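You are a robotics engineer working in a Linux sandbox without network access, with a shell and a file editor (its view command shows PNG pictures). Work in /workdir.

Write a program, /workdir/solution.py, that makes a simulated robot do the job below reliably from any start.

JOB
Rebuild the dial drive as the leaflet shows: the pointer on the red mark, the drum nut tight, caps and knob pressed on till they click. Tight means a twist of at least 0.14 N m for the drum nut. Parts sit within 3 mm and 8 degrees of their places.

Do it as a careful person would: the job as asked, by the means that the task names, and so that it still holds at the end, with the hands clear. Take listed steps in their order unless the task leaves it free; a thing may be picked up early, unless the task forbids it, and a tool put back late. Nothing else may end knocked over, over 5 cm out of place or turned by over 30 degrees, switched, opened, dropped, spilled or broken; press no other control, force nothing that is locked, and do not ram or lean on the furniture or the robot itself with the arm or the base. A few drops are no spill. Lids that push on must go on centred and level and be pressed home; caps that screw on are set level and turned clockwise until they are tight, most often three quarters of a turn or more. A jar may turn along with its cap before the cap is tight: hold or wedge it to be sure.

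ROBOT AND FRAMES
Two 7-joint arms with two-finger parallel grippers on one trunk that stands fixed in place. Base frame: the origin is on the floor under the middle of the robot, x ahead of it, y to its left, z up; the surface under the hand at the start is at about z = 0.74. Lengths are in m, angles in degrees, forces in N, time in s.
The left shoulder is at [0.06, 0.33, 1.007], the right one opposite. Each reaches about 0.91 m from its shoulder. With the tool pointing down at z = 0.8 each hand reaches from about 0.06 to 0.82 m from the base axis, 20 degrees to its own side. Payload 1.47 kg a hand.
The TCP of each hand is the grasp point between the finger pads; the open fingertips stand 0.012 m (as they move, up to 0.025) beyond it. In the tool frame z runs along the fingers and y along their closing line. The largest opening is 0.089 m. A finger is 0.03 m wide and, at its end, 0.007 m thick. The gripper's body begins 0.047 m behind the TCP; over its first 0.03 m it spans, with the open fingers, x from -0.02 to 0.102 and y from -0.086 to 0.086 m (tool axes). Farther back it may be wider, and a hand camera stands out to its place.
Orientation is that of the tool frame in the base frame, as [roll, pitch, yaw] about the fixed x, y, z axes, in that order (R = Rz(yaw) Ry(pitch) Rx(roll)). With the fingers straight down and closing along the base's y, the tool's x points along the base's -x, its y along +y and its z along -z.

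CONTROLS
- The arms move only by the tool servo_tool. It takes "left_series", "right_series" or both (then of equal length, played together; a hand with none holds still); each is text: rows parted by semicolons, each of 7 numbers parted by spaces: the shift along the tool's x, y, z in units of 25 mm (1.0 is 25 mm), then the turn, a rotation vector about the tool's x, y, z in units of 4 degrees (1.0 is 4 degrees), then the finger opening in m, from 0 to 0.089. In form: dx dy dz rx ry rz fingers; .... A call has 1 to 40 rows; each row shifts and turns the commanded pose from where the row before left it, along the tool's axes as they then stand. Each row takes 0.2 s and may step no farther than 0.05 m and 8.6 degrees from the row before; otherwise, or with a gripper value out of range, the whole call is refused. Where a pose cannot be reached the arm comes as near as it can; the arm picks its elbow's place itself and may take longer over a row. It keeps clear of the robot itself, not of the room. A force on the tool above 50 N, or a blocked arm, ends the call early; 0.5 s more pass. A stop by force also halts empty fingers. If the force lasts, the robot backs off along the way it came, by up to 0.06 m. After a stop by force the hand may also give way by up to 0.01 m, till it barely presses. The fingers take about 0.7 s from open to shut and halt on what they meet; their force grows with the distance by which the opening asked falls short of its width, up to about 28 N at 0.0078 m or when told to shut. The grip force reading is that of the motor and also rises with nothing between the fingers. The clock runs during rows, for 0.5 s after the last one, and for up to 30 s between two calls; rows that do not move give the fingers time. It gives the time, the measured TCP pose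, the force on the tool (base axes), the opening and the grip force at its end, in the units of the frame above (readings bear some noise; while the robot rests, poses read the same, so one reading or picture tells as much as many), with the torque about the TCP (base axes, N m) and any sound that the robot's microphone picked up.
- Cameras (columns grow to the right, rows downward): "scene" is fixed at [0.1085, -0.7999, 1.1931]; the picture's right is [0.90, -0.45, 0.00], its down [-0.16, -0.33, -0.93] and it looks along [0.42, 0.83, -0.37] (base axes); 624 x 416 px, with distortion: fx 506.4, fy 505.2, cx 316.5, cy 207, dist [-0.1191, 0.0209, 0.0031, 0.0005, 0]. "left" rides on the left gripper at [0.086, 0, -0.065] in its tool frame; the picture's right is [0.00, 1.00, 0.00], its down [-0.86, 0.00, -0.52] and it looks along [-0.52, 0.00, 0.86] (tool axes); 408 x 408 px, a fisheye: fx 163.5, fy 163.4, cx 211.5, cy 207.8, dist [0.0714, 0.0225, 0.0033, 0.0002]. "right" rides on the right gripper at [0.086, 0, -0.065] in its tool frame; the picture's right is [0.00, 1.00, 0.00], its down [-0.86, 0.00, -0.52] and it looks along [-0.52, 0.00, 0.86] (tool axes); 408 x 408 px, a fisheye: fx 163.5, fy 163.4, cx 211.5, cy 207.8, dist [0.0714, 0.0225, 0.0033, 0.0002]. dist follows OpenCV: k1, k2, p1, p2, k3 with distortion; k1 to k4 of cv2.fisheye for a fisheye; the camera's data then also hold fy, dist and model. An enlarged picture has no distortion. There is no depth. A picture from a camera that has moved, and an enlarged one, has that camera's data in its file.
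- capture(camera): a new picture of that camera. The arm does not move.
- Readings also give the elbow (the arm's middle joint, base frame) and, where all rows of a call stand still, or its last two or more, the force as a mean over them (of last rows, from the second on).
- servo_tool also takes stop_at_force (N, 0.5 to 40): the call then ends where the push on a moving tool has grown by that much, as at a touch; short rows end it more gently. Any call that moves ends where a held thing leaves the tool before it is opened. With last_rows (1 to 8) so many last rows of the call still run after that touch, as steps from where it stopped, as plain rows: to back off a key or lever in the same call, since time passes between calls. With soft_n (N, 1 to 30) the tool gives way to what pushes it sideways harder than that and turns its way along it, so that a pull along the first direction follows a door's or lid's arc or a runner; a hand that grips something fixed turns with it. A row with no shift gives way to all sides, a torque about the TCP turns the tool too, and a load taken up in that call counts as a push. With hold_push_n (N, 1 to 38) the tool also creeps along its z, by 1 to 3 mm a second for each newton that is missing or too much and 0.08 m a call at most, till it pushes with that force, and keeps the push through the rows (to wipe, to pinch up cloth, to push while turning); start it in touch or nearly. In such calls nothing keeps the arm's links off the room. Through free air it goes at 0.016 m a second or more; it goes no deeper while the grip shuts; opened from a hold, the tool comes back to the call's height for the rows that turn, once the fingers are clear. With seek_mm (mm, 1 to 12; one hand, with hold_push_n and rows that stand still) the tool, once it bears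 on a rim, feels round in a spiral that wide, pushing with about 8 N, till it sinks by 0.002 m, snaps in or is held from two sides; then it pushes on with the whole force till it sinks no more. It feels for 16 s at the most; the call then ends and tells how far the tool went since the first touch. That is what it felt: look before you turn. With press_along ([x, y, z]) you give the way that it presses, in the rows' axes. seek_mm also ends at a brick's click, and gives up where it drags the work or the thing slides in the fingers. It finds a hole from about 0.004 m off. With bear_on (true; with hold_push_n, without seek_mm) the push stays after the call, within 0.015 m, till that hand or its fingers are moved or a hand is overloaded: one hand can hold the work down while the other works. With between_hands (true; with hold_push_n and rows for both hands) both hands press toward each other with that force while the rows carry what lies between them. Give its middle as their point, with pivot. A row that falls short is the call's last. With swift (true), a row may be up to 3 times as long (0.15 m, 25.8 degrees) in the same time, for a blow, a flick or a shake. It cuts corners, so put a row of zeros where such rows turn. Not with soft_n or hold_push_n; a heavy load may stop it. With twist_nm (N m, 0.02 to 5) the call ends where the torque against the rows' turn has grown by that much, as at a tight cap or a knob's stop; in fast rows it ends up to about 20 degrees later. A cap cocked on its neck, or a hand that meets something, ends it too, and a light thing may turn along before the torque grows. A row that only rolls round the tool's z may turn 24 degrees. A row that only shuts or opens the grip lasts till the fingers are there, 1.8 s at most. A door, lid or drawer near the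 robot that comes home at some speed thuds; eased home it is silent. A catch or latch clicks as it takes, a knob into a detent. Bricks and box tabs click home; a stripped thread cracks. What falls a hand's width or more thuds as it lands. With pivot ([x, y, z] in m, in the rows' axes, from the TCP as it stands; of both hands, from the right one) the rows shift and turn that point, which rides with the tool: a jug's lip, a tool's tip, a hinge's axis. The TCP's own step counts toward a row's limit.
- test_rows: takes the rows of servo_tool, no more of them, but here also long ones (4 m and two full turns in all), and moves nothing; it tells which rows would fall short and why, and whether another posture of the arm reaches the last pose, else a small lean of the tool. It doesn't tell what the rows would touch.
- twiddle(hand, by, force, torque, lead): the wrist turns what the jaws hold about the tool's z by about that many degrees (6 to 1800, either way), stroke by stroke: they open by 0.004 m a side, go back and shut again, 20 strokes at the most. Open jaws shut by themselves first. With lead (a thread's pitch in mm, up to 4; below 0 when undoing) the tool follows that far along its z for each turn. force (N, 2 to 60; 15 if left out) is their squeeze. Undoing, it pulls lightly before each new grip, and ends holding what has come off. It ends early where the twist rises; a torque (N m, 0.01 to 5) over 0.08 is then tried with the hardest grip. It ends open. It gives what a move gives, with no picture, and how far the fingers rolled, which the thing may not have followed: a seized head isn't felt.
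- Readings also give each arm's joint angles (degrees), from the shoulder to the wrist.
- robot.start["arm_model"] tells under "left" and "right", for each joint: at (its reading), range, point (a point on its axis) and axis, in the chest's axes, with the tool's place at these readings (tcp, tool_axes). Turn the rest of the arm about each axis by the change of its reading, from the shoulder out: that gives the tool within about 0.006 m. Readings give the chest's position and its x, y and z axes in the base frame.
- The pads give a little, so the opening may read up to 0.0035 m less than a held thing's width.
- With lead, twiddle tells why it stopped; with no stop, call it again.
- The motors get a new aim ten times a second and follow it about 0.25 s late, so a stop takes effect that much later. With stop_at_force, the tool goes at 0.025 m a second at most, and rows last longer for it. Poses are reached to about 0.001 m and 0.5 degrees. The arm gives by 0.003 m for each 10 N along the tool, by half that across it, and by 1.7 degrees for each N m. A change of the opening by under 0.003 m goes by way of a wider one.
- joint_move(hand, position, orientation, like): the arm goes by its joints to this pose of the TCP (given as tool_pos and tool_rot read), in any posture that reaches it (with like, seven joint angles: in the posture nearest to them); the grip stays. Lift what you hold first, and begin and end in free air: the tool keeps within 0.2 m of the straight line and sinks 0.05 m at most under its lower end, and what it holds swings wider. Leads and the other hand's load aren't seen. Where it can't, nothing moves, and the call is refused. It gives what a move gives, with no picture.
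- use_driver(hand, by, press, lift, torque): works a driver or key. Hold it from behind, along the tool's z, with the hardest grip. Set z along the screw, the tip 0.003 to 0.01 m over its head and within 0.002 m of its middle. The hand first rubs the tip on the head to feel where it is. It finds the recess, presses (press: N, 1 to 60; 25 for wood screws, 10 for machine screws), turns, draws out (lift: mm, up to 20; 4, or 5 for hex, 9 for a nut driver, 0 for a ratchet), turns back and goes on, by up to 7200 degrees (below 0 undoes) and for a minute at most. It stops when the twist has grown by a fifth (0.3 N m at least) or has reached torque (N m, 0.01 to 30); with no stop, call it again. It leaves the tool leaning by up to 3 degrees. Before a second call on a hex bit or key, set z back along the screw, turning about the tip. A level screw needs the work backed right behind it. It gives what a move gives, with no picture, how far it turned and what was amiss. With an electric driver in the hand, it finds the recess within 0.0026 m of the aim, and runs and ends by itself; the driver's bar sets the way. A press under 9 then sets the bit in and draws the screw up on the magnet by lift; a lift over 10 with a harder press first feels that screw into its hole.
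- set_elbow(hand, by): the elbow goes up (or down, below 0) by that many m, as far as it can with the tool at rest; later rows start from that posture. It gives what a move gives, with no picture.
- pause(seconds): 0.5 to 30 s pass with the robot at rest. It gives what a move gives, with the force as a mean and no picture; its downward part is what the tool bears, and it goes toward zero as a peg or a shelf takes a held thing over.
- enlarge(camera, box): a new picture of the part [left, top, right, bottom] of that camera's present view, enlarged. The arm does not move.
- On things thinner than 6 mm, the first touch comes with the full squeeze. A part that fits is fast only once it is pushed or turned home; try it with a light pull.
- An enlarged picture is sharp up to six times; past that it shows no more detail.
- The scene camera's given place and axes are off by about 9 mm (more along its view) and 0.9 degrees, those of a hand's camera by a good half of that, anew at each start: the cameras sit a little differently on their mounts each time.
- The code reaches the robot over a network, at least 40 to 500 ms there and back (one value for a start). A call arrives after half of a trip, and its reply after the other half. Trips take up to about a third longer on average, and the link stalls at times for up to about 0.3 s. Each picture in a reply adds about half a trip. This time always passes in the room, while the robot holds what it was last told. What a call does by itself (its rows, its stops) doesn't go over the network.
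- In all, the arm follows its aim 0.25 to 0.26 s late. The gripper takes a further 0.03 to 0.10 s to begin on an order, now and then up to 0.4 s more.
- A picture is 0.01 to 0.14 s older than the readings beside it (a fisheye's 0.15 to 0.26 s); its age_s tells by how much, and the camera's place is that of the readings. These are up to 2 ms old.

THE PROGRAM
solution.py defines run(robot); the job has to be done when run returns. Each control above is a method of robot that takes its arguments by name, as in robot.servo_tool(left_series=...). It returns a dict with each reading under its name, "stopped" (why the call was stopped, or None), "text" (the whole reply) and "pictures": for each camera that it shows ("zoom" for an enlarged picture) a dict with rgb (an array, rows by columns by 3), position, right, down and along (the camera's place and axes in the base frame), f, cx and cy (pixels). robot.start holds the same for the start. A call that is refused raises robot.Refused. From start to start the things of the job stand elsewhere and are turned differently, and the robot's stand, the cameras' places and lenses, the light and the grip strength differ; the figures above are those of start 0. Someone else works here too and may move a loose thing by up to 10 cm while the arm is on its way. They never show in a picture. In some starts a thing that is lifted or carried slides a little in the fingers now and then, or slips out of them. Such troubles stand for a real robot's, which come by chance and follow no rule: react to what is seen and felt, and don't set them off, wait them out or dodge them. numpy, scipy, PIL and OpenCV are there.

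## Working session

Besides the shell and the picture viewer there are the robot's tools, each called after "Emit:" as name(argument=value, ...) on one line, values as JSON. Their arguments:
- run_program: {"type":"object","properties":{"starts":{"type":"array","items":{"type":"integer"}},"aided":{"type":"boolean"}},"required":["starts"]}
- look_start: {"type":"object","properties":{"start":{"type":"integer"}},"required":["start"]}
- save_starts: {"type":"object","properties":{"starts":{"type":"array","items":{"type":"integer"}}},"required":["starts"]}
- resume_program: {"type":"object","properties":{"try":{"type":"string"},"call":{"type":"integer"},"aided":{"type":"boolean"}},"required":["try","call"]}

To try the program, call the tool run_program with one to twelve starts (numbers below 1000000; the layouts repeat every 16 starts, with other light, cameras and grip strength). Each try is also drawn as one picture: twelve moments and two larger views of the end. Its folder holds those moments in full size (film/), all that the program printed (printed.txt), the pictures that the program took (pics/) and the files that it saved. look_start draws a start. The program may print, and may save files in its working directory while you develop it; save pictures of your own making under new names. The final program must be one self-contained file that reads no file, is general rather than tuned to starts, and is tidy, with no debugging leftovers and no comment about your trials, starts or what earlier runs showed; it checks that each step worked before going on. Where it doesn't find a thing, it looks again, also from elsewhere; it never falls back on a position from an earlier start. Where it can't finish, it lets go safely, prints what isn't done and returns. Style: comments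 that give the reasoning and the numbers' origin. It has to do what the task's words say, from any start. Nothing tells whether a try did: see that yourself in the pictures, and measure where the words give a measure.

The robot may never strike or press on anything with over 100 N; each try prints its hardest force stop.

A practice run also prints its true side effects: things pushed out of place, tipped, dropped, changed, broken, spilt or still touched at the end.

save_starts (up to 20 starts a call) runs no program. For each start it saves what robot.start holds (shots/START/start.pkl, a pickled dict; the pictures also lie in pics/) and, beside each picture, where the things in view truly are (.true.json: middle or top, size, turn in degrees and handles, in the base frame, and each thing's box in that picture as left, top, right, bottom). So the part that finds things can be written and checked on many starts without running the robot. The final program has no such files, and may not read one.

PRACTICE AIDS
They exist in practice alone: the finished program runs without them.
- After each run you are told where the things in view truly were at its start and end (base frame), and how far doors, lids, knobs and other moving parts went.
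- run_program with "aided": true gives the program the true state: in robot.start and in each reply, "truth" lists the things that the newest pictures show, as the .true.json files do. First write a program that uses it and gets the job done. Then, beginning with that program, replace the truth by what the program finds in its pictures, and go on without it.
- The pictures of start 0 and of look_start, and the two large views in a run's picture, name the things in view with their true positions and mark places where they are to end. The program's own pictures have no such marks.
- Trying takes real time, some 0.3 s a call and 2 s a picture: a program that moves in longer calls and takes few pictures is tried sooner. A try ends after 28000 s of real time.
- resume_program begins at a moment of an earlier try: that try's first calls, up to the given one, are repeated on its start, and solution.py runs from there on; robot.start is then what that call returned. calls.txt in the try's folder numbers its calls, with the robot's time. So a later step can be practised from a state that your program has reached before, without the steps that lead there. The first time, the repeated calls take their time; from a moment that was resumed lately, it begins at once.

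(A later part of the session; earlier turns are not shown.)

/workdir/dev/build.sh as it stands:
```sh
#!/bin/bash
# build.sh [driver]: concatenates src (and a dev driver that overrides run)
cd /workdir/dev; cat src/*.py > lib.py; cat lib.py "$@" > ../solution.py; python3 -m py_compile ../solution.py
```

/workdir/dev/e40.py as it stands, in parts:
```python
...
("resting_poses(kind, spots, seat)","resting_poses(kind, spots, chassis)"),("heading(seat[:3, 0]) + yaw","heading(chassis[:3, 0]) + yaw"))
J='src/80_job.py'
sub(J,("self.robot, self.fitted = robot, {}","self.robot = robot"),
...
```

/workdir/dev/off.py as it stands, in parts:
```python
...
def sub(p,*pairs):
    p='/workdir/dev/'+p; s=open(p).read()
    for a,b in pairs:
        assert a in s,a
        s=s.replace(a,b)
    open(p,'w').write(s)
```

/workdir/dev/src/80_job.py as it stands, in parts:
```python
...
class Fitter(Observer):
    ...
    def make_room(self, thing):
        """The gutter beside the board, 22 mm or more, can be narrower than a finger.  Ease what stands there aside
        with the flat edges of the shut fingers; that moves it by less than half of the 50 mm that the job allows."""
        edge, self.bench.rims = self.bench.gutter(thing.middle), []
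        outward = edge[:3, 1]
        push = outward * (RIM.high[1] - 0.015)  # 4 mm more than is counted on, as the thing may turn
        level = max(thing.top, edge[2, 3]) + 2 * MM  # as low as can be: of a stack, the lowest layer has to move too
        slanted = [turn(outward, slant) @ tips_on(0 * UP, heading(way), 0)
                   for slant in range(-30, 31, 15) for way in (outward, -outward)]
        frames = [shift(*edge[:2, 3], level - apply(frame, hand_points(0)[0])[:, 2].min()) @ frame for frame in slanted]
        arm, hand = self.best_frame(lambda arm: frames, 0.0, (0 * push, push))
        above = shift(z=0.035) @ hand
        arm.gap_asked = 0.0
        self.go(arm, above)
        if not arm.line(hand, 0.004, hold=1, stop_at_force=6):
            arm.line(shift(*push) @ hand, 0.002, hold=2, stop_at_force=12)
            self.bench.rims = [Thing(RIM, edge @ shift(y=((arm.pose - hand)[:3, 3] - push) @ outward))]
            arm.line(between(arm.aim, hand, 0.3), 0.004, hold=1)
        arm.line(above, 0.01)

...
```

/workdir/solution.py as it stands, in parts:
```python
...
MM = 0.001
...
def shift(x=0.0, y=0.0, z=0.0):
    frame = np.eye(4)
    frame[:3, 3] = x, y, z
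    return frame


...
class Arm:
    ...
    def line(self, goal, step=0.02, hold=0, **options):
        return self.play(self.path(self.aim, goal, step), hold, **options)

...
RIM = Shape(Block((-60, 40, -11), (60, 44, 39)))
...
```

Emit:
run_program(starts=[16,19,21,22,24,29], aided=true)

```text
start 16: the program ran to its end; ended at 900 s after 425 calls; force stops 0; side effects: none; picture: runs/052_start16/film.png
truly, at the start (base frame, m): dial drive chassis middle [0.68, -0.084, 0.781], turned -95.0 degrees; nylon pulley middle [0.622, 0.16, 0.755], turned -165.0 degrees; nylon pulley middle [0.592, 0.114, 0.755], turned 78.0 degrees; nylon pulley middle [0.442, 0.177, 0.744], turned 123.0 degrees; cord drum middle [0.431, -0.326, 0.761], turned 92.0 degrees; zinc flywheel middle [0.557, -0.259, 0.758], turned -84.0 degrees; orange pointer middle [0.498, 0.084, 0.759], turned 96.0 degrees; red axle cap middle [0.452, -0.074, 0.757], turned 106.0 degrees; red axle cap middle [0.459, -0.152, 0.757], turned 121.0 degrees; red axle cap middle [0.605, -0.356, 0.757], turned 109.0 degrees; drum nut middle [0.426, 0.018, 0.757], turned 176.0 degrees; black drive knob middle [0.545, -0.162, 0.761], turned -26.0 degrees; green job board middle [0.585, -0.115, 0.745], turned -90.0 degrees; blue t-shirt middle [0.622, 0.338, 0.788]; wash basket middle [0.6, 0.33, 0.765], turned -180.0 degrees
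truly, at the end (base frame, m): dial drive chassis middle [0.68, -0.084, 0.781], turned -95.0 degrees; nylon pulley middle [0.622, 0.16, 0.755], turned -165.0 degrees; nylon pulley middle [0.592, 0.114, 0.755], turned 78.0 degrees; nylon pulley middle [0.442, 0.177, 0.744], turned 123.0 degrees; cord drum middle [0.431, -0.326, 0.761], turned 92.0 degrees; zinc flywheel middle [0.557, -0.259, 0.758], turned -84.0 degrees; orange pointer middle [0.498, 0.084, 0.759], turned 96.0 degrees; red axle cap middle [0.452, -0.074, 0.757], turned 106.0 degrees; red axle cap middle [0.465, -0.022, 0.757], turned 132.0 degrees; red axle cap middle [0.508, 0.008, 0.757], turned 105.0 degrees; drum nut middle [0.608, -0.412, 0.751], turned -21.0 degrees; black drive knob middle [0.545, -0.162, 0.761], turned -26.0 degrees; folded blue t-shirt middle [0.603, -0.57, 0.749], turned -89.0 degrees; folded blue t-shirt middle [0.588, -0.579, 0.769], turned -87.0 degrees; green job board middle [0.585, -0.115, 0.745], turned -90.0 degrees; red tray middle [0.91, -0.545, 0.751], turned -90.0 degrees
RESULT cap ok 195s 0 [([-92.0, -289.0, -5.0], 87)]
nut: the fingers find no way to take the nut; looking again
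EXC SystemExit('limit')

start 19: the program ran to its end; ended at 749 s after 359 calls; force stops 0; side effects: none; picture: runs/052_start19/film.png
truly, at the start (base frame, m): dial drive chassis middle [0.678, -0.016, 0.781], turned 75.0 degrees; nylon pulley middle [0.556, -0.022, 0.755], turned 56.0 degrees; nylon pulley middle [0.624, 0.246, 0.755], turned -37.0 degrees; nylon pulley middle [0.435, 0.188, 0.755], turned -173.0 degrees; cord drum middle [0.722, -0.217, 0.761], turned 108.0 degrees; zinc flywheel middle [0.426, -0.202, 0.758], turned 9.0 degrees; orange pointer middle [0.494, -0.24, 0.759], turned 110.0 degrees; red axle cap middle [0.508, 0.228, 0.757], turned 168.0 degrees; red axle cap middle [0.441, 0.234, 0.757], turned 38.0 degrees; red axle cap middle [0.477, -0.171, 0.757], turned -114.0 degrees; drum nut middle [0.576, -0.221, 0.757], turned 18.0 degrees; black drive knob middle [0.409, -0.09, 0.756], turned 50.0 degrees; green job board middle [0.585, -0.015, 0.745], turned -90.0 degrees; folded blue t-shirt middle [0.584, -0.464, 0.769], turned -89.0 degrees; folded blue t-shirt middle [0.601, -0.459, 0.749], turned -91.0 degrees
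truly, at the end (base frame, m): dial drive chassis middle [0.678, -0.016, 0.781], turned 75.0 degrees; nylon pulley middle [0.556, -0.022, 0.755], turned 56.0 degrees; nylon pulley middle [0.624, 0.246, 0.755], turned -37.0 degrees; nylon pulley middle [0.435, 0.188, 0.755], turned -173.0 degrees; cord drum middle [0.722, -0.217, 0.761], turned 108.0 degrees; zinc flywheel middle [0.426, -0.202, 0.758], turned 9.0 degrees; orange pointer middle [0.494, -0.24, 0.759], turned 110.0 degrees; red axle cap middle [0.508, 0.228, 0.757], turned 168.0 degrees; red axle cap middle [0.441, 0.234, 0.757], turned 38.0 degrees; red axle cap middle [0.502, -0.302, 0.746], turned -169.0 degrees; drum nut middle [0.488, 0.003, 0.757], turned -146.0 degrees; black drive knob middle [0.409, -0.09, 0.756], turned 50.0 degrees; green job board middle [0.585, -0.015, 0.745], turned -90.0 degrees; dial drive leaflet middle [0.908, 0.074, 0.873], turned -89.0 degrees; wash basket middle [0.6, 0.43, 0.765], turned -180.0 degrees
cap: neither hand has room there; looking again
cap: neither hand has room there; looking again
RESULT cap FAILED Skip() [([-84.0, -287.0, -6.0], 90)]
RESULT nut ok 226s 0 [([22.0, -296.0, -6.0], 180)]

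start 21: the program ran to its end; ended at 909 s after 406 calls; force stops 0; side effects: none; picture: runs/052_start21/film.png
truly, at the start (base frame, m): dial drive chassis middle [0.582, -0.058, 0.781], turned -89.0 degrees; nylon pulley middle [0.495, -0.036, 0.755], turned -11.0 degrees; nylon pulley middle [0.466, -0.123, 0.755], turned 29.0 degrees; nylon pulley middle [0.674, -0.034, 0.755], turned 78.0 degrees; cord drum middle [0.641, -0.272, 0.761], turned -69.0 degrees; zinc flywheel middle [0.399, -0.07, 0.758], turned 177.0 degrees; orange pointer middle [0.367, -0.288, 0.753], turned -165.0 degrees; red axle cap middle [0.687, 0.073, 0.757], turned 13.0 degrees; red axle cap middle [0.477, -0.276, 0.757], turned 82.0 degrees; red axle cap middle [0.651, 0.207, 0.757], turned 79.0 degrees; drum nut middle [0.479, 0.165, 0.757], turned -71.0 degrees; black drive knob middle [0.375, -0.147, 0.757], turned 77.0 degrees; green job board middle [0.546, -0.059, 0.745], turned -89.0 degrees; blue t-shirt middle [0.572, 0.388, 0.788]; wash basket middle [0.55, 0.38, 0.765], turned -180.0 degrees
truly, at the end (base frame, m): dial drive chassis middle [0.582, -0.058, 0.781], turned -89.0 degrees; nylon pulley middle [0.495, -0.036, 0.755], turned -11.0 degrees; nylon pulley middle [0.466, -0.123, 0.755], turned 29.0 degrees; nylon pulley middle [0.674, -0.034, 0.755], turned 78.0 degrees; cord drum middle [0.641, -0.272, 0.761], turned -69.0 degrees; zinc flywheel middle [0.399, -0.07, 0.758], turned 177.0 degrees; orange pointer middle [0.367, -0.288, 0.753], turned -165.0 degrees; red axle cap middle [0.687, 0.073, 0.757], turned 13.0 degrees; red axle cap middle [0.606, -0.346, 0.746], turned 73.0 degrees; red axle cap middle [0.651, 0.207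, 0.757], turned 79.0 degrees; drum nut middle [0.561, -0.368, 0.753], turned 157.0 degrees; black drive knob middle [0.375, -0.147, 0.757], turned 77.0 degrees; green job board middle [0.546, -0.059, 0.745], turned -89.0 degrees; dial drive leaflet middle [0.877, -0.079, 0.873], turned -76.0 degrees; folded blue t-shirt middle [0.548, -0.519, 0.749], turned -93.0 degrees; folded blue t-shirt middle [0.531, -0.523, 0.769], turned -91.0 degrees
cap: neither hand has room there; looking again
cap: neither hand has room there; looking again
RESULT cap FAILED Skip() [([57.0, -289.0, -6.0], 87)]
EXC SystemExit('limit')

start 22: the program ran to its end; ended at 695 s after 386 calls; force stops 0; side effects: none; picture: runs/052_start22/film.png
truly, at the start (base frame, m): dial drive chassis middle [0.52, -0.009, 0.781], turned -92.0 degrees; nylon pulley middle [0.414, -0.031, 0.755], turned -104.0 degrees; nylon pulley middle [0.319, -0.077, 0.755], turned -136.0 degrees; nylon pulley middle [0.617, 0.255, 0.755], turned -141.0 degrees; cord drum middle [0.384, -0.226, 0.761], turned -101.0 degrees; zinc flywheel middle [0.56, -0.191, 0.758], turned 175.0 degrees; orange pointer middle [0.323, 0.005, 0.759], turned -164.0 degrees; red axle cap middle [0.354, 0.197, 0.757], turned 162.0 degrees; red axle cap middle [0.641, 0.103, 0.757], turned 118.0 degrees; red axle cap middle [0.503, 0.229, 0.757], turned 108.0 degrees; drum nut middle [0.388, -0.134, 0.757], turned 94.0 degrees; black drive knob middle [0.617, -0.022, 0.761], turned -105.0 degrees; green job board middle [0.484, -0.008, 0.745], turned -92.0 degrees; blue t-shirt middle [0.522, 0.438, 0.788]; wash basket middle [0.5, 0.43, 0.765], turned -180.0 degrees; dial drive leaflet middle [0.816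, -0.006, 0.873], turned -99.0 degrees
truly, at the end (base frame, m): dial drive chassis middle [0.52, -0.009, 0.781], turned -92.0 degrees; nylon pulley middle [0.414, -0.031, 0.755], turned -104.0 degrees; nylon pulley middle [0.319, -0.077, 0.755], turned -136.0 degrees; nylon pulley middle [0.617, 0.255, 0.755], turned -141.0 degrees; cord drum middle [0.384, -0.226, 0.761], turned -101.0 degrees; zinc flywheel middle [0.56, -0.191, 0.758], turned 175.0 degrees; orange pointer middle [0.323, 0.005, 0.759], turned -164.0 degrees; red axle cap middle [0.354, 0.197, 0.757], turned 162.0 degrees; red axle cap middle [0.397, 0.035, 0.757], turned -46.0 degrees; red axle cap middle [0.503, 0.229, 0.757], turned 108.0 degrees; drum nut middle [0.365, -0.131, 0.757], turned 113.0 degrees; black drive knob middle [0.617, -0.022, 0.761], turned -105.0 degrees; green job board middle [0.484, -0.008, 0.745], turned -92.0 degrees; folded blue t-shirt middle [0.482, -0.472, 0.769], turned -90.0 degrees; folded blue t-shirt middle [0.499, -0.469, 0.749], turned -92.0 degrees; blue t-shirt middle [0.522, 0.438, 0.788]
RESULT cap ok 265s 0 [([56.0, -299.0, -5.0], 180)]
RESULT nut ok 201s 0 [([-46.0, -302.0, -0.0], 90)]

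start 24: the program ran to its end; ended at 542 s after 276 calls; force stops 0; side effects: none; picture: runs/052_start24/film.png
truly, at the start (base frame, m): dial drive chassis middle [0.571, -0.015, 0.781], turned -90.0 degrees; nylon pulley middle [0.507, 0.257, 0.755], turned 120.0 degrees; nylon pulley middle [0.599, 0.229, 0.755], turned -8.0 degrees; nylon pulley middle [0.396, -0.049, 0.755], turned -92.0 degrees; cord drum middle [0.684, -0.16, 0.761], turned -164.0 degrees; zinc flywheel middle [0.35, -0.161, 0.753], turned 67.0 degrees; orange pointer middle [0.454, 0.018, 0.759], turned -2.0 degrees; red axle cap middle [0.646, 0.228, 0.757], turned 125.0 degrees; red axle cap middle [0.493, -0.237, 0.757], turned 51.0 degrees; drum nut middle [0.566, -0.186, 0.757], turned 157.0 degrees; black drive knob middle [0.474, -0.164, 0.761], turned 136.0 degrees; green job board middle [0.535, -0.015, 0.745], turned -90.0 degrees; blue t-shirt middle [0.572, 0.438, 0.788]; wash basket middle [0.55, 0.43, 0.765], turned -180.0 degrees; folded blue t-shirt middle [0.534, -0.464, 0.769], turned -89.0 degrees; folded blue t-shirt middle [0.551, -0.459, 0.749], turned -91.0 degrees
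truly, at the end (base frame, m): dial drive chassis middle [0.571, -0.015, 0.781], turned -90.0 degrees; nylon pulley middle [0.507, 0.257, 0.755], turned 120.0 degrees; nylon pulley middle [0.599, 0.229, 0.755], turned -8.0 degrees; nylon pulley middle [0.396, -0.049, 0.755], turned -92.0 degrees; cord drum middle [0.684, -0.16, 0.761], turned -164.0 degrees; zinc flywheel middle [0.35, -0.161, 0.753], turned 67.0 degrees; orange pointer middle [0.454, 0.018, 0.759], turned -2.0 degrees; red axle cap middle [0.646, 0.228, 0.757], turned 125.0 degrees; red axle cap middle [0.414, 0.104, 0.757], turned 95.0 degrees; drum nut middle [0.454, -0.074, 0.757], turned -173.0 degrees; black drive knob middle [0.474, -0.164, 0.761], turned 136.0 degrees; green job board middle [0.535, -0.015, 0.745], turned -90.0 degrees; folded blue t-shirt middle [0.547, -0.477, 0.749], turned -93.0 degrees; folded blue t-shirt middle [0.53, -0.48, 0.769], turned -91.0 degrees; blue t-shirt middle [0.572, 0.438, 0.788]; dial drive leaflet middle [0.871, 0.051, 0.873], turned -92.0 degrees
RESULT cap ok 156s 0 [([53.0, -291.0, -5.0], 0)]
RESULT nut ok 178s 0 [([65.0, -288.0, -2.0], 31)]

start 29: the program ran to its end; ended at 690 s after 364 calls; force stops 0; side effects: none; picture: runs/052_start29/film.png
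truly, at the start (base frame, m): dial drive chassis middle [0.571, -0.065, 0.781], turned -90.0 degrees; nylon pulley middle [0.411, 0.047, 0.755], turned -177.0 degrees; nylon pulley middle [0.453, 0.17, 0.755], turned 105.0 degrees; nylon pulley middle [0.63, 0.119, 0.755], turned 59.0 degrees; cord drum middle [0.682, -0.225, 0.761], turned -107.0 degrees; zinc flywheel middle [0.675, 0.01, 0.758], turned 105.0 degrees; orange pointer middle [0.344, -0.244, 0.757], turned 90.0 degrees; red axle cap middle [0.397, -0.156, 0.757], turned 153.0 degrees; red axle cap middle [0.672, 0.078, 0.757], turned -169.0 degrees; red axle cap middle [0.579, 0.11, 0.757], turned 124.0 degrees; drum nut middle [0.545, -0.231, 0.757], turned -87.0 degrees; black drive knob middle [0.671, -0.137, 0.761], turned 156.0 degrees; green job board middle [0.535, -0.065, 0.745], turned -90.0 degrees; folded blue t-shirt middle [0.534, -0.514, 0.769], turned -89.0 degrees; blue t-shirt middle [0.572, 0.388, 0.788]
truly, at the end (base frame, m): dial drive chassis middle [0.571, -0.065, 0.781], turned -90.0 degrees; nylon pulley middle [0.411, 0.047, 0.755], turned -177.0 degrees; nylon pulley middle [0.453, 0.17, 0.755], turned 105.0 degrees; nylon pulley middle [0.63, 0.119, 0.755], turned 59.0 degrees; cord drum middle [0.682, -0.225, 0.761], turned -107.0 degrees; zinc flywheel middle [0.675, 0.01, 0.758], turned 105.0 degrees; orange pointer middle [0.344, -0.244, 0.757], turned 90.0 degrees; red axle cap middle [0.426, -0.083, 0.757], turned 166.0 degrees; red axle cap middle [0.672, 0.078, 0.757], turned -169.0 degrees; drum nut middle [0.451, -0.023, 0.757], turned -118.0 degrees; black drive knob middle [0.671, -0.137, 0.761], turned 156.0 degrees; green job board middle [0.535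, -0.065, 0.745], turned -90.0 degrees; dial drive leaflet middle [0.869, -0.086, 0.873], turned -82.0 degrees; wash basket middle [0.55, 0.38, 0.765], turned -180.0 degrees; blue t-shirt middle [0.572, 0.388, 0.788]
cap: neither hand has room there; looking again
RESULT cap ok 247s 1 [([-90.0, -288.0, -5.0], 0)]
RESULT nut ok 247s 0 [([-33.0, -306.0, 1.0], 133)]
```

```bash
cd /workdir; ./dev/build.sh; for s in 19 21; do echo "=== $s"; awk '/STAGED cap/{f=1} /RESULT/{f=0} f' runs/052_start$s/log.txt | grep -v "recognise\|chassis seen\|check_seat\|locate_ch\|glance\|survey\|unwind\|TRAVEL\|knob\|pointer" | cut -c1-150 | head -32; done; for s in 16 21; do echo "=== nut $s"; awk '/STAGED nut/{f=1} /EXC/{f=0} f' runs/052_start$s/log.txt | grep -v "recognise\|chassis seen\|check_seat\|locate_ch\|glance\|survey\|unwind\|TRAVEL\|knob\|pointer" | cut -c1-150 | head -32; done; grep -h "'stop_at_force': 12" runs/052*/log.txt
```

```text
=== 19
 187.5 STAGED cap [([-84.0, -287.0, -6.0], 90)]
 291.8   inspect <cap [ 502.2 -302.3  747.5] t111> -> <cap [ 502.1 -301.6  746.8] t90F> 
 300.0       #154  r {} z817.0 F [0.2, 0.3, -0.4] gap 0.0   
 302.7       #155  r {'stop_at_force': 6} z781.5 F [-0.7, -0.2, 0.5] gap 0.0   
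 306.8       #156  r {'stop_at_force': 12} z783.4 F [-0.3, 3.5, 5.3] gap 0.0   
 308.3       #157  r {} z781.2 F [-0.4, 0.3, -0.8] gap 0.0   
 310.0       #158  r {} z815.9 F [-0.3, -0.4, -0.4] gap 0.0   
 310.0     make_room <cap [ 502.1 -301.6  746.8] t90F> -> None [array([-0.08, -0.28,  0.  ])]
 320.6     inspect <cap [ 502.1 -301.6  746.8] t90F> -> <cap [ 502.2 -301.7  746.8] t90F> 
 320.6     plan <cap [ 502.2 -301.7  746.8] t90F> [ 608.1 -113.7  786.7] -> (None False) 
 320.6     drag RAISED OutOfReach('neither hand has room there')
 320.6   pick RAISED OutOfReach('neither hand has room there')
 320.6 PRINT cap: neither hand has room there; looking again
 330.5   free_hands -> None 
 453.5     inspect <cap [ 501.6 -302.4  745.9] t23> -> <cap [ 502.2 -301.6  746.7] t90F> 
 462.9       #226  r {} z814.0 F [-0.4, -0.9, 0.6] gap 0.0003   
 465.6       #227  r {'stop_at_force': 6} z777.8 F [-0.7, -0.1, -0.1] gap 0.0003   
 469.7       #228  r {'stop_at_force': 12} z779.7 F [-0.3, 0.9, 2.7] gap 0.0003   
 471.2       #229  r {} z778.8 F [0.1, -0.4, 0.0] gap 0.0003   
 472.9       #230  r {} z814.0 F [-1.2, -0.7, 0.6] gap 0.0003   
 472.9     make_room <cap [ 502.2 -301.6  746.7] t90F> -> None [array([-0.08, -0.28,  0.  ])]
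 483.4     inspect <cap [ 502.2 -301.6  746.7] t90F> -> <cap [ 502.2 -301.7  746.7] t90F> 
 483.4     plan <cap [ 502.2 -301.7  746.7] t90F> [ 608.1 -113.7  786.7] -> (None False) 
 483.4     drag RAISED OutOfReach('neither hand has room there')
 483.4   pick RAISED OutOfReach('neither hand has room there')
 483.4 PRINT cap: neither hand has room there; looking again
 494.1 free_hands -> None 
=== 21
 200.5 STAGED cap [([57.0, -289.0, -6.0], 87)]
 304.7   inspect <cap [ 606.4 -345.6  747. ] t112> -> <cap [ 606.3 -346.   746.7] t90F> 
 333.7       #163  r {} z814.4 F [-0.3, 0.3, 0.4] gap 0.0   
 336.4       #164  r {'stop_at_force': 6} z779.6 F [1.0, 0.3, 0.3] gap 0.0   
 340.4       #165  r {'stop_at_force': 12} z781.4 F [0.8, 0.1, 0.6] gap 0.0 STOP  
 342.0       #166  r {} z781.5 F [-0.3, -0.7, -0.3] gap 0.0   
 343.5       #167  r {} z815.5 F [-0.5, 0.2, 0.6] gap 0.0   
 343.5     make_room <cap [ 606.3 -346.   746.7] t90F> -> None [array([ 0.06, -0.28,  0.  ])]
 354.1     inspect <cap [ 606.3 -346.   746.7] t90F> -> <cap [ 606.4 -345.8  746.5] t90F> 
 354.1     plan <cap [ 606.4 -345.8  746.5] t90F> [ 627.1 -169.9  786.5] -> (None False) 
 354.1     drag RAISED OutOfReach('neither hand has room there')
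 354.1   pick RAISED OutOfReach('neither hand has room there')
 354.1 PRINT cap: neither hand has room there; looking again
 364.3   free_hands -> None 
 492.1     inspect <cap [ 606.4 -345.8  746.6] t114> -> <cap [ 606.3 -346.   746.6] t90F> 
 501.6       #235  r {} z813.6 F [0.9, 0.3, 0.1] gap 0.0   
 504.2       #236  r {'stop_at_force': 6} z779.2 F [-0.1, 0.3, 1.0] gap 0.0   
 508.4       #237  r {'stop_at_force': 12} z779.5 F [1.1, 2.1, 1.3] gap 0.0   
 509.9       #238  r {} z778.9 F [0.4, -0.3, 0.0] gap 0.0   
 511.6       #239  r {} z813.4 F [-0.8, 0.2, -0.6] gap 0.0   
 511.6     make_room <cap [ 606.3 -346.   746.6] t90F> -> None [array([ 0.06, -0.28,  0.  ])]
 522.2     inspect <cap [ 606.3 -346.   746.6] t90F> -> <cap [ 606.4 -345.8  746.4] t90F> 
 522.2     plan <cap [ 606.4 -345.8  746.4] t90F> [ 627.1 -169.9  786.5] -> (None False) 
 522.2     drag RAISED OutOfReach('neither hand has room there')
 522.2   pick RAISED OutOfReach('neither hand has room there')
 522.2 PRINT cap: neither hand has room there; looking again
 533.1 free_hands -> None 
=== nut 16
 393.6 STAGED nut [([17.0, -298.0, -0.0], 90)]
 477.3   inspect <pulley [442.9 177.5 743.7] t29> -> <pulley [441.7 176.5 744.6] t0F> 
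 487.3   inspect <cap [507.7   7.7 757.4] t90F> -> <cap [507.7   7.7 757.4] t90F> 
 512.5   inspect <nut [ 600.8 -411.8  750.7] t90F> -> <nut [ 600.9 -411.8  750.7] t90F> 
 523.1       #266  r {} z818.7 F [-0.4, -0.7, -0.1] gap 0.0   
 527.1       #268  r {'stop_at_force': 6} z785.3 F [0.1, -0.6, 2.9] gap 0.0   
 531.3       #269  r {'stop_at_force': 12} z785.5 F [0.0, 2.3, 3.2] gap 0.0   
 532.8       #270  r {} z785.5 F [-0.7, 0.4, 3.5] gap 0.0   
 534.6       #271  r {} z819.4 F [-0.3, 0.3, 0.6] gap 0.0   
 534.6     make_room <nut [ 600.9 -411.8  750.7] t90F> -> None [array([ 0.02, -0.28,  0.  ])]
 545.2     inspect <nut [ 600.9 -411.8  750.7] t90F> -> <nut [ 601.8 -412.9  750.8] t90F> 
 545.2     plan <nut [ 601.8 -412.9  750.8] t90F> [666.6 -20.3 797.1] -> (None False) 
 565.3       #282  r {'stop_at_force': 3} z788.6 F [-0.1, 0.1, 0.9] gap 0.0002 STOP  
 565.3       lower r [ 596.7 -409.2  784.5] -> 0.004076 
 569.7     drag <nut [ 601.8 -412.9  750.8] t90F> -> <nut [ 602.8 -412.6  750.8] t90> 
 584.2     inspect <nut [ 602.8 -412.6  750.8] t90> -> <nut [ 601.7 -412.7  750.6] t90F> 
 584.2     plan <nut [ 601.7 -412.7  750.6] t90F> [666.6 -20.3 797.1] -> (None False) 
 584.2     drag RAISED Trouble('the fingers find no way to take the nut')
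 584.2   pick RAISED Trouble('the fingers find no way to take the nut')
 584.2 PRINT nut: the fingers find no way to take the nut; looking again
 594.2   free_hands -> None 
 675.5     inspect <pulley [442.  177.7 744.6] t27> -> <pulley [441.7 176.6 744.6] t0F> 
 685.7     inspect <cap [507.5   7.7 757.3] t90F> -> <cap [507.8   7.9 757.3] t90F> 
 710.1     inspect <nut [ 602.2 -413.3  749.2] t135> -> <nut [ 601.9 -412.9  750.7] t90F> 
 719.0       #352  r {} z820.8 F [0.3, -0.4, -0.2] gap 0.0   
 723.1       #354  r {'stop_at_force': 6} z786.1 F [-0.1, 0.3, 0.0] gap 0.0   
 727.2       #355  r {'stop_at_force': 12} z785.3 F [0.5, 0.1, -0.4] gap 0.0   
 728.8       #356  r {} z785.9 F [0.3, -0.4, 0.0] gap 0.0   
 730.5       #357  r {} z820.6 F [0.3, 0.1, 0.7] gap 0.0   
 730.5     make_room <nut [ 601.9 -412.9  750.7] t90F> -> None [array([ 0.02, -0.28,  0.  ])]
 741.0     inspect <nut [ 601.9 -412.9  750.7] t90F> -> <nut [ 601.8 -419.4  750.9] t90F> 
 741.0     plan <nut [ 601.8 -419.4  750.9] t90F> [666.6 -20.3 797.1] -> (None False) 
=== nut 21
 562.9 STAGED nut [([11.0, -310.0, 1.0], 129)]
 692.5   inspect <nut [768.6 280.4 748.6] t53> -> None 
 716.9   inspect <nut [ 586.6 -177.8  781.6] t77> -> None 
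 742.1   inspect <nut [619.8  59.4 778. ] t0F> -> None 
 882.5     inspect <nut [804.7 260.3 752.3] t110> -> None 
 897.8     inspect <nut [757.8 286.3 751.5] t126> -> None 
 273.8       #142  r {'stop_at_force': 12} z781.4 F [-1.9, 4.5, 7.2] gap 0.0001   
 531.3       #269  r {'stop_at_force': 12} z785.5 F [0.0, 2.3, 3.2] gap 0.0   
 727.2       #355  r {'stop_at_force': 12} z785.3 F [0.5, 0.1, -0.4] gap 0.0   
 306.8       #156  r {'stop_at_force': 12} z783.4 F [-0.3, 3.5, 5.3] gap 0.0   
 469.7       #228  r {'stop_at_force': 12} z779.7 F [-0.3, 0.9, 2.7] gap 0.0003   
 646.7       #310  r {'stop_at_force': 12} z782.7 F [0.5, 2.9, 2.4] gap 0.0   
 340.4       #165  r {'stop_at_force': 12} z781.4 F [0.8, 0.1, 0.6] gap 0.0 STOP  
 508.4       #237  r {'stop_at_force': 12} z779.5 F [1.1, 2.1, 1.3] gap 0.0   
 286.8       #168  r {'stop_at_force': 12} z781.2 F [-0.2, 2.9, 5.0] gap 0.0001   
 593.9       #329  r {'stop_at_force': 12} z789.9 F [0.0, 0.7, -0.2] gap 0.0003   
 286.7       #151  r {'stop_at_force': 12} z781.7 F [0.5, 3.3, 4.7] gap 0.0002   
 488.5       #249  r {'stop_at_force': 12} z786.6 F [-0.5, -0.6, -0.1] gap 0.0001   
 266.6       #145  r {'stop_at_force': 12} z779.6 F [0.8, 0.1, -0.7] gap 0.0 STOP  
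 376.6       #203  r {'stop_at_force': 12} z780.3 F [-0.9, 3.5, 5.7] gap 0.0   
 555.8       #298  r {'stop_at_force': 12} z790.3 F [-0.7, 0.9, 1.3] gap 0.0001   
```

```bash
cd /workdir/dev; python3 - <<'EOF'
from off import sub
sub('src/80_job.py',
('''        with the flat edges of the shut fingers; that moves it by less than half of the 50 mm that the job allows."""
        edge, self.bench.rims''','''        with the flat edges of the shut fingers; that moves it by 30 mm at most, of the 50 mm that the job allows.
        Where one push was not enough, the next goes farther, and lower for the bottom layer of a stack."""
        clearance, farther = (2 * MM, 8 * MM) if self.bench.rims else (6 * MM, 0.0)
        edge, self.bench.rims'''),
('''        outward = edge[:3, 1]
        push = outward * (RIM.high[1] - 0.015)  # 4 mm more than is counted on, as the thing may turn
        level = max(thing.top, edge[2, 3]) + 2 * MM  # as low as can be: of a stack, the lowest layer has to move too
''','''        outward, level = edge[:3, 1], max(thing.top, edge[2, 3]) + clearance
        push = outward * (RIM.high[1] - 0.015)  # 4 mm more than is counted on, as the thing may turn
'''),
("arm.line(shift(*push) @ hand, 0.002, hold=2, stop_at_force=12)","arm.line(shift(*push + farther * outward) @ hand, 0.002, hold=2, stop_at_force=12)"))
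EOF
./build.sh; awk 'length>120' ../solution.py; cp ../solution.py sol_053.py; diff sol_048.py ../solution.py
```

```text
1693,1696c1693,1697
<         with the flat edges of the shut fingers; that moves it by less than half of the 50 mm that the job allows."""
<         edge = self.bench.gutter(thing.middle)
<         outward = edge[:3, 1]
<         start = shift(*edge[:2, 3], max(thing.top, edge[2, 3]) + 6 * MM)
---
>         with the flat edges of the shut fingers; that moves it by 30 mm at most, of the 50 mm that the job allows.
>         Where one push was not enough, the next goes farther, and lower for the bottom layer of a stack."""
>         clearance, farther = (2 * MM, 8 * MM) if self.bench.rims else (6 * MM, 0.0)
>         edge, self.bench.rims = self.bench.gutter(thing.middle), []
>         outward, level = edge[:3, 1], max(thing.top, edge[2, 3]) + clearance
1698,1700c1699,1702
<         arm, hand = self.best_frame(lambda arm: [start @ turn(outward, slant) @ tips_on(0 * UP, heading(way), 0)
<                                                  for slant in range(-30, 31, 15) for way in (outward, -outward)],
<                                     0.0, (0 * push, push))
---
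>         slanted = [turn(outward, slant) @ tips_on(0 * UP, heading(way), 0)
>                    for slant in range(-30, 31, 15) for way in (outward, -outward)]
>         frames = [shift(*edge[:2, 3], level - apply(frame, hand_points(0)[0])[:, 2].min()) @ frame for frame in slanted]
>         arm, hand = self.best_frame(lambda arm: frames, 0.0, (0 * push, push))
1705c1707
<             arm.line(shift(*push) @ hand, 0.002, hold=2, stop_at_force=12)
---
>             arm.line(shift(*push + farther * outward) @ hand, 0.002, hold=2, stop_at_force=12)
1920c1922
<         about all that the pads hold, puts it well past the 0.14 asked for."""
---
>         or all that the pads hold, puts it well past the 0.14 asked for."""
1922c1924,1925
<         for _ in range(9):
---
>         # Two rounds cover the 6 mm of thread.  Later ones ask for less, as a weak grip of 20 N slips at 0.2 N m.
>         for stop_at in (0.2, 0.2, 0.18, 0.17) + (0.16,) * 5:
1927c1930
<             by, torque = (150, 0.3) if down else (1800, 0.2)
---
>             by, torque = (150, 0.3) if down else (1800, stop_at)
```

Emit:
run_program(starts=[208,223,158,161,162,163])

```text
start 208: the program ran to its end; ended at 1057 s after 512 calls; force stops 0; side effects: none; picture: runs/053_start208/film.png
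truly, at the start (base frame, m): dial drive chassis middle [0.68, -0.084, 0.781], turned -95.0 degrees; nylon pulley middle [0.622, 0.16, 0.755], turned -165.0 degrees; nylon pulley middle [0.592, 0.114, 0.755], turned 78.0 degrees; nylon pulley middle [0.442, 0.177, 0.744], turned 123.0 degrees; cord drum middle [0.431, -0.326, 0.761], turned 92.0 degrees; zinc flywheel middle [0.557, -0.259, 0.758], turned -84.0 degrees; orange pointer middle [0.498, 0.084, 0.759], turned 96.0 degrees; red axle cap middle [0.452, -0.074, 0.757], turned 106.0 degrees; red axle cap middle [0.459, -0.152, 0.757], turned 121.0 degrees; red axle cap middle [0.605, -0.356, 0.757], turned 109.0 degrees; drum nut middle [0.426, 0.018, 0.757], turned 176.0 degrees; black drive knob middle [0.545, -0.162, 0.761], turned -26.0 degrees; blue t-shirt middle [0.622, 0.338, 0.788]; wash basket middle [0.6, 0.33, 0.765], turned -180.0 degrees; green job board middle [0.585, -0.115, 0.745], turned -90.0 degrees
truly, at the end (base frame, m): dial drive chassis middle [0.68, -0.084, 0.781], turned -95.0 degrees; nylon pulley middle [0.67, -0.091, 0.781], turned -112.0 degrees; nylon pulley middle [0.713, -0.199, 0.781], turned 20.0 degrees; nylon pulley middle [0.732, 0.024, 0.781], turned 58.0 degrees; cord drum middle [0.666, -0.02, 0.787], turned 120.0 degrees; zinc flywheel middle [0.649, -0.153, 0.782], turned -73.0 degrees; orange pointer middle [0.718, -0.03, 0.782], turned -95.0 degrees; red axle cap middle [0.732, 0.024, 0.792], turned 109.0 degrees; red axle cap middle [0.67, -0.091, 0.792], turned 123.0 degrees; red axle cap middle [0.713, -0.199, 0.792], turned 125.0 degrees; drum nut middle [0.666, -0.02, 0.803], turned 135.0 degrees; black drive knob middle [0.649, -0.153, 0.799],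 turned -30.0 degrees; green job board middle [0.585, -0.115, 0.745], turned -90.0 degrees; blue t-shirt middle [0.624, 0.345, 0.788]; wash basket middle [0.601, 0.339, 0.765], turned 178.0 degrees

start 223: the program ran to its end; ended at 916 s after 516 calls; force stops 0; side effects: none; picture: runs/053_start223/film.png
truly, at the start (base frame, m): dial drive chassis middle [0.485, 0.023, 0.781], turned -89.0 degrees; nylon pulley middle [0.373, 0.026, 0.755], turned 116.0 degrees; nylon pulley middle [0.679, 0.03, 0.755], turned 166.0 degrees; nylon pulley middle [0.695, -0.049, 0.755], turned -44.0 degrees; cord drum middle [0.694, -0.213, 0.761], turned 48.0 degrees; zinc flywheel middle [0.348, -0.049, 0.753], turned -65.0 degrees; orange pointer middle [0.415, 0.22, 0.759], turned 54.0 degrees; red axle cap middle [0.622, 0.178, 0.757], turned -49.0 degrees; red axle cap middle [0.591, 0.234, 0.757], turned 77.0 degrees; red axle cap middle [0.462, 0.215, 0.757], turned 98.0 degrees; drum nut middle [0.397, 0.273, 0.75], turned -12.0 degrees; black drive knob middle [0.467, -0.156, 0.761], turned -19.0 degrees; green job board middle [0.535, -0.015, 0.745], turned -90.0 degrees; folded blue t-shirt middle [0.534, -0.464, 0.769], turned -89.0 degrees; folded blue t-shirt middle [0.551, -0.459, 0.749], turned -91.0 degrees
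truly, at the end (base frame, m): dial drive chassis middle [0.482, 0.024, 0.781], turned -88.0 degrees; nylon pulley middle [0.474, 0.016, 0.781], turned 106.0 degrees; nylon pulley middle [0.521, 0.138, 0.781], turned -156.0 degrees; nylon pulley middle [0.529, -0.086, 0.781], turned -79.0 degrees; cord drum middle [0.461, 0.086, 0.787], turned 59.0 degrees; zinc flywheel middle [0.46, -0.049, 0.782], turned -57.0 degrees; orange pointer middle [0.514, 0.081, 0.782], turned -88.0 degrees; red axle cap middle [0.53, -0.086, 0.792], turned -74.0 degrees; red axle cap middle [0.521, 0.138, 0.792], turned 71.0 degrees; red axle cap middle [0.474, 0.016, 0.792], turned 78.0 degrees; drum nut middle [0.461, 0.085, 0.803], turned -105.0 degrees; black drive knob middle [0.46, -0.049, 0.799], turned -7.0 degrees; green job board middle [0.535, -0.015, 0.745], turned -90.0 degrees; blue t-shirt middle [0.574, 0.444, 0.788]; folded blue t-shirt middle [0.534, -0.464, 0.769], turned -89.0 degrees; wash basket middle [0.551, 0.438, 0.765], turned 178.0 degrees

start 158: the program ran to its end; ended at 1171 s after 654 calls; force stops 0; side effects: none; picture: runs/053_start158/film.png
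truly, at the start (base frame, m): dial drive chassis middle [0.657, -0.046, 0.781], turned 88.0 degrees; nylon pulley middle [0.516, 0.138, 0.755], turned -176.0 degrees; nylon pulley middle [0.481, 0.027, 0.755], turned 63.0 degrees; nylon pulley middle [0.751, 0.194, 0.755], turned -164.0 degrees; cord drum middle [0.79, 0.102, 0.761], turned -5.0 degrees; zinc flywheel middle [0.62, -0.215, 0.758], turned -90.0 degrees; orange pointer middle [0.445, -0.173, 0.748], turned -79.0 degrees; red axle cap middle [0.635, 0.136, 0.757], turned 77.0 degrees; red axle cap middle [0.667, 0.111, 0.757], turned -35.0 degrees; red axle cap middle [0.53, -0.244, 0.757], turned 41.0 degrees; drum nut middle [0.776, -0.124, 0.757], turned 168.0 degrees; black drive knob middle [0.497, -0.165, 0.761], turned -178.0 degrees; folded blue t-shirt middle [0.634, -0.464, 0.769], turned -89.0 degrees; folded blue t-shirt middle [0.651, -0.459, 0.749], turned -91.0 degrees; green job board middle [0.635, -0.015, 0.745], turned -90.0 degrees
truly, at the end (base frame, m): dial drive chassis middle [0.657, -0.046, 0.781], turned 88.0 degrees; nylon pulley middle [0.666, -0.038, 0.781], turned 163.0 degrees; nylon pulley middle [0.61, -0.156, 0.781], turned 12.0 degrees; nylon pulley middle [0.618, 0.068, 0.781], turned -141.0 degrees; cord drum middle [0.674, -0.108, 0.787], turned -17.0 degrees; zinc flywheel middle [0.685, 0.025, 0.782], turned -11.0 degrees; orange pointer middle [0.621, -0.1, 0.782], turned 88.0 degrees; red axle cap middle [0.618, 0.068, 0.792], turned 72.0 degrees; red axle cap middle [0.666, -0.038, 0.792], turned -118.0 degrees; red axle cap middle [0.61, -0.156, 0.792], turned 44.0 degrees; drum nut middle [0.674, -0.109, 0.803], turned -141.0 degrees; black drive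 knob middle [0.685, 0.025, 0.799], turned -169.0 degrees; green job board middle [0.635, -0.015, 0.745], turned -90.0 degrees; blue t-shirt middle [0.672, 0.438, 0.788]; folded blue t-shirt middle [0.634, -0.464, 0.769], turned -89.0 degrees; wash basket middle [0.65, 0.43, 0.765], turned -180.0 degrees
pointer: the right arm was halted (stopped in row 22 (right hand): the held thing left the tool; the commanded pose is now the measured one); looking again
pointer: the left arm was halted (stopped in row 8 (left hand): the held thing left the tool; the commanded pose is now the measured one); looking again

start 161: the program ran to its end; ended at 867 s after 475 calls; force stops 0; side effects: none; picture: runs/053_start161/film.png
truly, at the start (base frame, m): dial drive chassis middle [0.555, -0.007, 0.781], turned 103.0 degrees; nylon pulley middle [0.355, 0.158, 0.744], turned -61.0 degrees; nylon pulley middle [0.422, 0.139, 0.755], turned -34.0 degrees; nylon pulley middle [0.34, -0.025, 0.744], turned -77.0 degrees; cord drum middle [0.578, -0.208, 0.761], turned -109.0 degrees; zinc flywheel middle [0.702, -0.099, 0.757], turned 76.0 degrees; orange pointer middle [0.387, -0.181, 0.759], turned -138.0 degrees; red axle cap middle [0.402, -0.037, 0.757], turned 123.0 degrees; red axle cap middle [0.407, 0.216, 0.757], turned -3.0 degrees; red axle cap middle [0.354, -0.127, 0.746], turned -58.0 degrees; drum nut middle [0.44, -0.17, 0.757], turned 103.0 degrees; black drive knob middle [0.347, 0.074, 0.75], turned 65.0 degrees; folded blue t-shirt middle [0.534, -0.464, 0.769], turned -89.0 degrees; folded blue t-shirt middle [0.551, -0.459, 0.749], turned -91.0 degrees; green job board middle [0.535, -0.015, 0.745], turned -90.0 degrees; red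 tray middle [0.86, -0.445, 0.751], turned -90.0 degrees
truly, at the end (base frame, m): dial drive chassis middle [0.554, -0.007, 0.781], turned 103.0 degrees; nylon pulley middle [0.488, 0.093, 0.781], turned 26.0 degrees; nylon pulley middle [0.561, 0.003, 0.781], turned -55.0 degrees; nylon pulley middle [0.537, -0.125, 0.781], turned -128.0 degrees; cord drum middle [0.586, -0.063, 0.787], turned -97.0 degrees; zinc flywheel middle [0.563, 0.069, 0.782], turned 79.0 degrees; orange pointer middle [0.533, -0.068, 0.782], turned 103.0 degrees; red axle cap middle [0.561, 0.003, 0.792], turned 110.0 degrees; red axle cap middle [0.488, 0.093, 0.792], turned -10.0 degrees; red axle cap middle [0.537, -0.125, 0.792], turned -88.0 degrees; drum nut middle [0.586, -0.063, 0.803], turned 90.0 degrees; black drive knob middle [0.563, 0.069, 0.799], turned 95.0 degrees; green job board middle [0.535, -0.015, 0.745], turned -90.0 degrees; blue t-shirt middle [0.572, 0.438, 0.788]; wash basket middle [0.55, 0.43, 0.765], turned -180.0 degrees; folded blue t-shirt middle [0.534, -0.464, 0.769], turned -89.0 degrees

start 162: the program ran to its end; ended at 1048 s after 546 calls; force stops 0; side effects: none; picture: runs/053_start162/film.png
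truly, at the start (base frame, m): dial drive chassis middle [0.521, 0.035, 0.781], turned -90.0 degrees; nylon pulley middle [0.447, 0.269, 0.755], turned 65.0 degrees; nylon pulley middle [0.635, 0.18, 0.755], turned -136.0 degrees; nylon pulley middle [0.419, 0.006, 0.755], turned -91.0 degrees; cord drum middle [0.59, -0.171, 0.761], turned -112.0 degrees; zinc flywheel middle [0.378, 0.116, 0.758], turned -1.0 degrees; orange pointer middle [0.302, -0.11, 0.757], turned -47.0 degrees; red axle cap middle [0.611, -0.047, 0.757], turned -107.0 degrees; red axle cap middle [0.288, 0.142, 0.746], turned -60.0 degrees; red axle cap middle [0.565, 0.264, 0.757], turned -108.0 degrees; drum nut middle [0.368, 0.053, 0.757], turned 38.0 degrees; black drive knob middle [0.496, -0.185, 0.761], turned -88.0 degrees; green job board middle [0.485, 0.035, 0.745], turned -90.0 degrees; blue t-shirt middle [0.522, 0.488, 0.788]; wash basket middle [0.5, 0.48, 0.765], turned -180.0 degrees
truly, at the end (base frame, m): dial drive chassis middle [0.522, 0.05, 0.781], turned -91.0 degrees; nylon pulley middle [0.568, 0.16, 0.781], turned 79.0 degrees; nylon pulley middle [0.513, 0.042, 0.781], turned -152.0 degrees; nylon pulley middle [0.562, -0.064, 0.781], turned -145.0 degrees; cord drum middle [0.505, 0.112, 0.787], turned -90.0 degrees; zinc flywheel middle [0.495, -0.022, 0.782], turned -7.0 degrees; orange pointer middle [0.557, 0.105, 0.782], turned -92.0 degrees; red axle cap middle [0.562, -0.063, 0.792], turned -103.0 degrees; red axle cap middle [0.513, 0.042, 0.792], turned -49.0 degrees; red axle cap middle [0.568, 0.161, 0.792], turned -119.0 degrees; drum nut middle [0.505, 0.112, 0.803], turned 10.0 degrees; black drive knob middle [0.495, -0.022, 0.799], turned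 -70.0 degrees; green job board middle [0.485, 0.035, 0.745], turned -90.0 degrees; folded blue t-shirt middle [0.484, -0.414, 0.769], turned -89.0 degrees; folded blue t-shirt middle [0.501, -0.409, 0.749], turned -91.0 degrees; blue t-shirt middle [0.522, 0.488, 0.788]

start 163: the program ran to its end; ended at 968 s after 535 calls; force stops 0; side effects: none; picture: runs/053_start163/film.png
truly, at the start (base frame, m): dial drive chassis middle [0.678, -0.016, 0.781], turned 75.0 degrees; nylon pulley middle [0.556, -0.022, 0.755], turned 56.0 degrees; nylon pulley middle [0.624, 0.246, 0.755], turned -37.0 degrees; nylon pulley middle [0.435, 0.188, 0.755], turned -173.0 degrees; cord drum middle [0.722, -0.217, 0.761], turned 108.0 degrees; zinc flywheel middle [0.426, -0.202, 0.758], turned 9.0 degrees; orange pointer middle [0.494, -0.24, 0.759], turned 110.0 degrees; red axle cap middle [0.508, 0.228, 0.757], turned 168.0 degrees; red axle cap middle [0.441, 0.234, 0.757], turned 38.0 degrees; red axle cap middle [0.477, -0.171, 0.757], turned -114.0 degrees; drum nut middle [0.576, -0.221, 0.757], turned 18.0 degrees; black drive knob middle [0.409, -0.09, 0.756], turned 50.0 degrees; green job board middle [0.585, -0.015, 0.745], turned -90.0 degrees; blue t-shirt middle [0.622, 0.438, 0.788]; wash basket middle [0.6, 0.43, 0.765], turned -180.0 degrees; folded blue t-shirt middle [0.584, -0.464, 0.769], turned -89.0 degrees
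truly, at the end (base frame, m): dial drive chassis middle [0.678, -0.016, 0.781], turned 75.0 degrees; nylon pulley middle [0.608, -0.114, 0.781], turned -2.0 degrees; nylon pulley middle [0.665, 0.103, 0.781], turned -41.0 degrees; nylon pulley middle [0.688, -0.011, 0.781], turned -175.0 degrees; cord drum middle [0.68, -0.081, 0.787], turned 123.0 degrees; zinc flywheel middle [0.72, 0.047, 0.782], turned -81.0 degrees; orange pointer middle [0.631, -0.062, 0.782], turned 75.0 degrees; red axle cap middle [0.689, -0.011, 0.792], turned 156.0 degrees; red axle cap middle [0.665, 0.103, 0.792], turned 24.0 degrees; red axle cap middle [0.608, -0.114, 0.792], turned -93.0 degrees; drum nut middle [0.68, -0.081, 0.803], turned 6.0 degrees; black drive knob middle [0.72, 0.047, 0.799], turned -94.0 degrees; green job board middle [0.585, -0.015, 0.745], turned -90.0 degrees; blue t-shirt middle [0.622, 0.438, 0.788]; wash basket middle [0.6, 0.43, 0.765], turned -180.0 degrees; folded blue t-shirt middle [0.584, -0.464, 0.769], turned -89.0 degrees
nut: the fingers closed to 0.1 mm on the nut; looking again
```

```bash
cd /workdir; python3 dev/endchk.py <<'EOF'
208: dial drive chassis middle [0.68, -0.084, 0.781], turned -95.0 degrees; nylon pulley middle [0.67, -0.091, 0.781]; nylon pulley middle [0.713, -0.199, 0.781]; nylon pulley middle [0.732, 0.024, 0.781]; cord drum middle [0.666, -0.02, 0.787]; zinc flywheel middle [0.649, -0.153, 0.782]; orange pointer middle [0.718, -0.03, 0.782], turned -95.0 degrees; red axle cap middle [0.732, 0.024, 0.792]; red axle cap middle [0.67, -0.091, 0.792]; red axle cap middle [0.713, -0.199, 0.792]; drum nut middle [0.666, -0.02, 0.803]; black drive knob middle [0.649, -0.153, 0.799]
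223: dial drive chassis middle [0.482, 0.024, 0.781], turned -88.0 degrees; nylon pulley middle [0.474, 0.016, 0.781]; nylon pulley middle [0.521, 0.138, 0.781]; nylon pulley middle [0.529, -0.086, 0.781]; cord drum middle [0.461, 0.086, 0.787]; zinc flywheel middle [0.46, -0.049, 0.782]; orange pointer middle [0.514, 0.081, 0.782], turned -88.0 degrees; red axle cap middle [0.53, -0.086, 0.792]; red axle cap middle [0.521, 0.138, 0.792]; red axle cap middle [0.474, 0.016, 0.792]; drum nut middle [0.461, 0.085, 0.803]; black drive knob middle [0.46, -0.049, 0.799]
158: dial drive chassis middle [0.657, -0.046, 0.781], turned 88.0 degrees; nylon pulley middle [0.666, -0.038, 0.781]; nylon pulley middle [0.61, -0.156, 0.781]; nylon pulley middle [0.618, 0.068, 0.781]; cord drum middle [0.674, -0.108, 0.787]; zinc flywheel middle [0.685, 0.025, 0.782]; orange pointer middle [0.621, -0.1, 0.782], turned 88.0 degrees; red axle cap middle [0.618, 0.068, 0.792]; red axle cap middle [0.666, -0.038, 0.792]; red axle cap middle [0.61, -0.156, 0.792]; drum nut middle [0.674, -0.109, 0.803]; black drive knob middle [0.685, 0.025, 0.799]
161: dial drive chassis middle [0.554, -0.007, 0.781], turned 103.0 degrees; nylon pulley middle [0.488, 0.093, 0.781]; nylon pulley middle [0.561, 0.003, 0.781]; nylon pulley middle [0.537, -0.125, 0.781]; cord drum middle [0.586, -0.063, 0.787]; zinc flywheel middle [0.563, 0.069, 0.782]; orange pointer middle [0.533, -0.068, 0.782], turned 103.0 degrees; red axle cap middle [0.561, 0.003, 0.792]; red axle cap middle [0.488, 0.093, 0.792]; red axle cap middle [0.537, -0.125, 0.792]; drum nut middle [0.586, -0.063, 0.803]; black drive knob middle [0.563, 0.069, 0.799]
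162: dial drive chassis middle [0.522, 0.05, 0.781], turned -91.0 degrees; nylon pulley middle [0.568, 0.16, 0.781]; nylon pulley middle [0.513, 0.042, 0.781]; nylon pulley middle [0.562, -0.064, 0.781]; cord drum middle [0.505, 0.112, 0.787]; zinc flywheel middle [0.495, -0.022, 0.782]; orange pointer middle [0.557, 0.105, 0.782], turned -92.0 degrees; red axle cap middle [0.562, -0.063, 0.792]; red axle cap middle [0.513, 0.042, 0.792]; red axle cap middle [0.568, 0.161, 0.792]; drum nut middle [0.505, 0.112, 0.803]; black drive knob middle [0.495, -0.022, 0.799]
163: dial drive chassis middle [0.678, -0.016, 0.781], turned 75.0 degrees; nylon pulley middle [0.608, -0.114, 0.781]; nylon pulley middle [0.665, 0.103, 0.781]; nylon pulley middle [0.688, -0.011, 0.781]; cord drum middle [0.68, -0.081, 0.787]; zinc flywheel middle [0.72, 0.047, 0.782]; orange pointer middle [0.631, -0.062, 0.782], turned 75.0 degrees; red axle cap middle [0.689, -0.011, 0.792]; red axle cap middle [0.665, 0.103, 0.792]; red axle cap middle [0.608, -0.114, 0.792]; drum nut middle [0.68, -0.081, 0.803]; black drive knob middle [0.72, 0.047, 0.799]
EOF
for d in runs/053_*; do echo "$d twiddles: $(grep -c twiddle $d/calls.txt)"; done; cmp solution.py dev/sol_053.py && echo same
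```

```text
208 parts 11 worst xy 1.2 mm, worst z 0.0 mm pointer (array([-57.1,  33.1]), 0.0)
223 parts 11 worst xy 1.2 mm, worst z 0.0 mm pointer (array([-55.8,  34. ]), 0.0)
158 parts 11 worst xy 1.0 mm, worst z 0.0 mm pointer (array([-55.2,  34.1]), 0.0)
161 parts 11 worst xy 1.5 mm, worst z 0.0 mm pointer (array([-54.7,  34.2]), 0.0)
162 parts 11 worst xy 1.6 mm, worst z 0.0 mm pointer (array([-55.6,  34. ]), -1.0)
163 parts 11 worst xy 1.1 mm, worst z 0.0 mm pointer (array([-56.6,  33.5]), 0.0)
runs/053_start158 twiddles: 3
runs/053_start161 twiddles: 3
runs/053_start162 twiddles: 3
runs/053_start163 twiddles: 3
runs/053_start208 twiddles: 3
runs/053_start223 twiddles: 3
same
```

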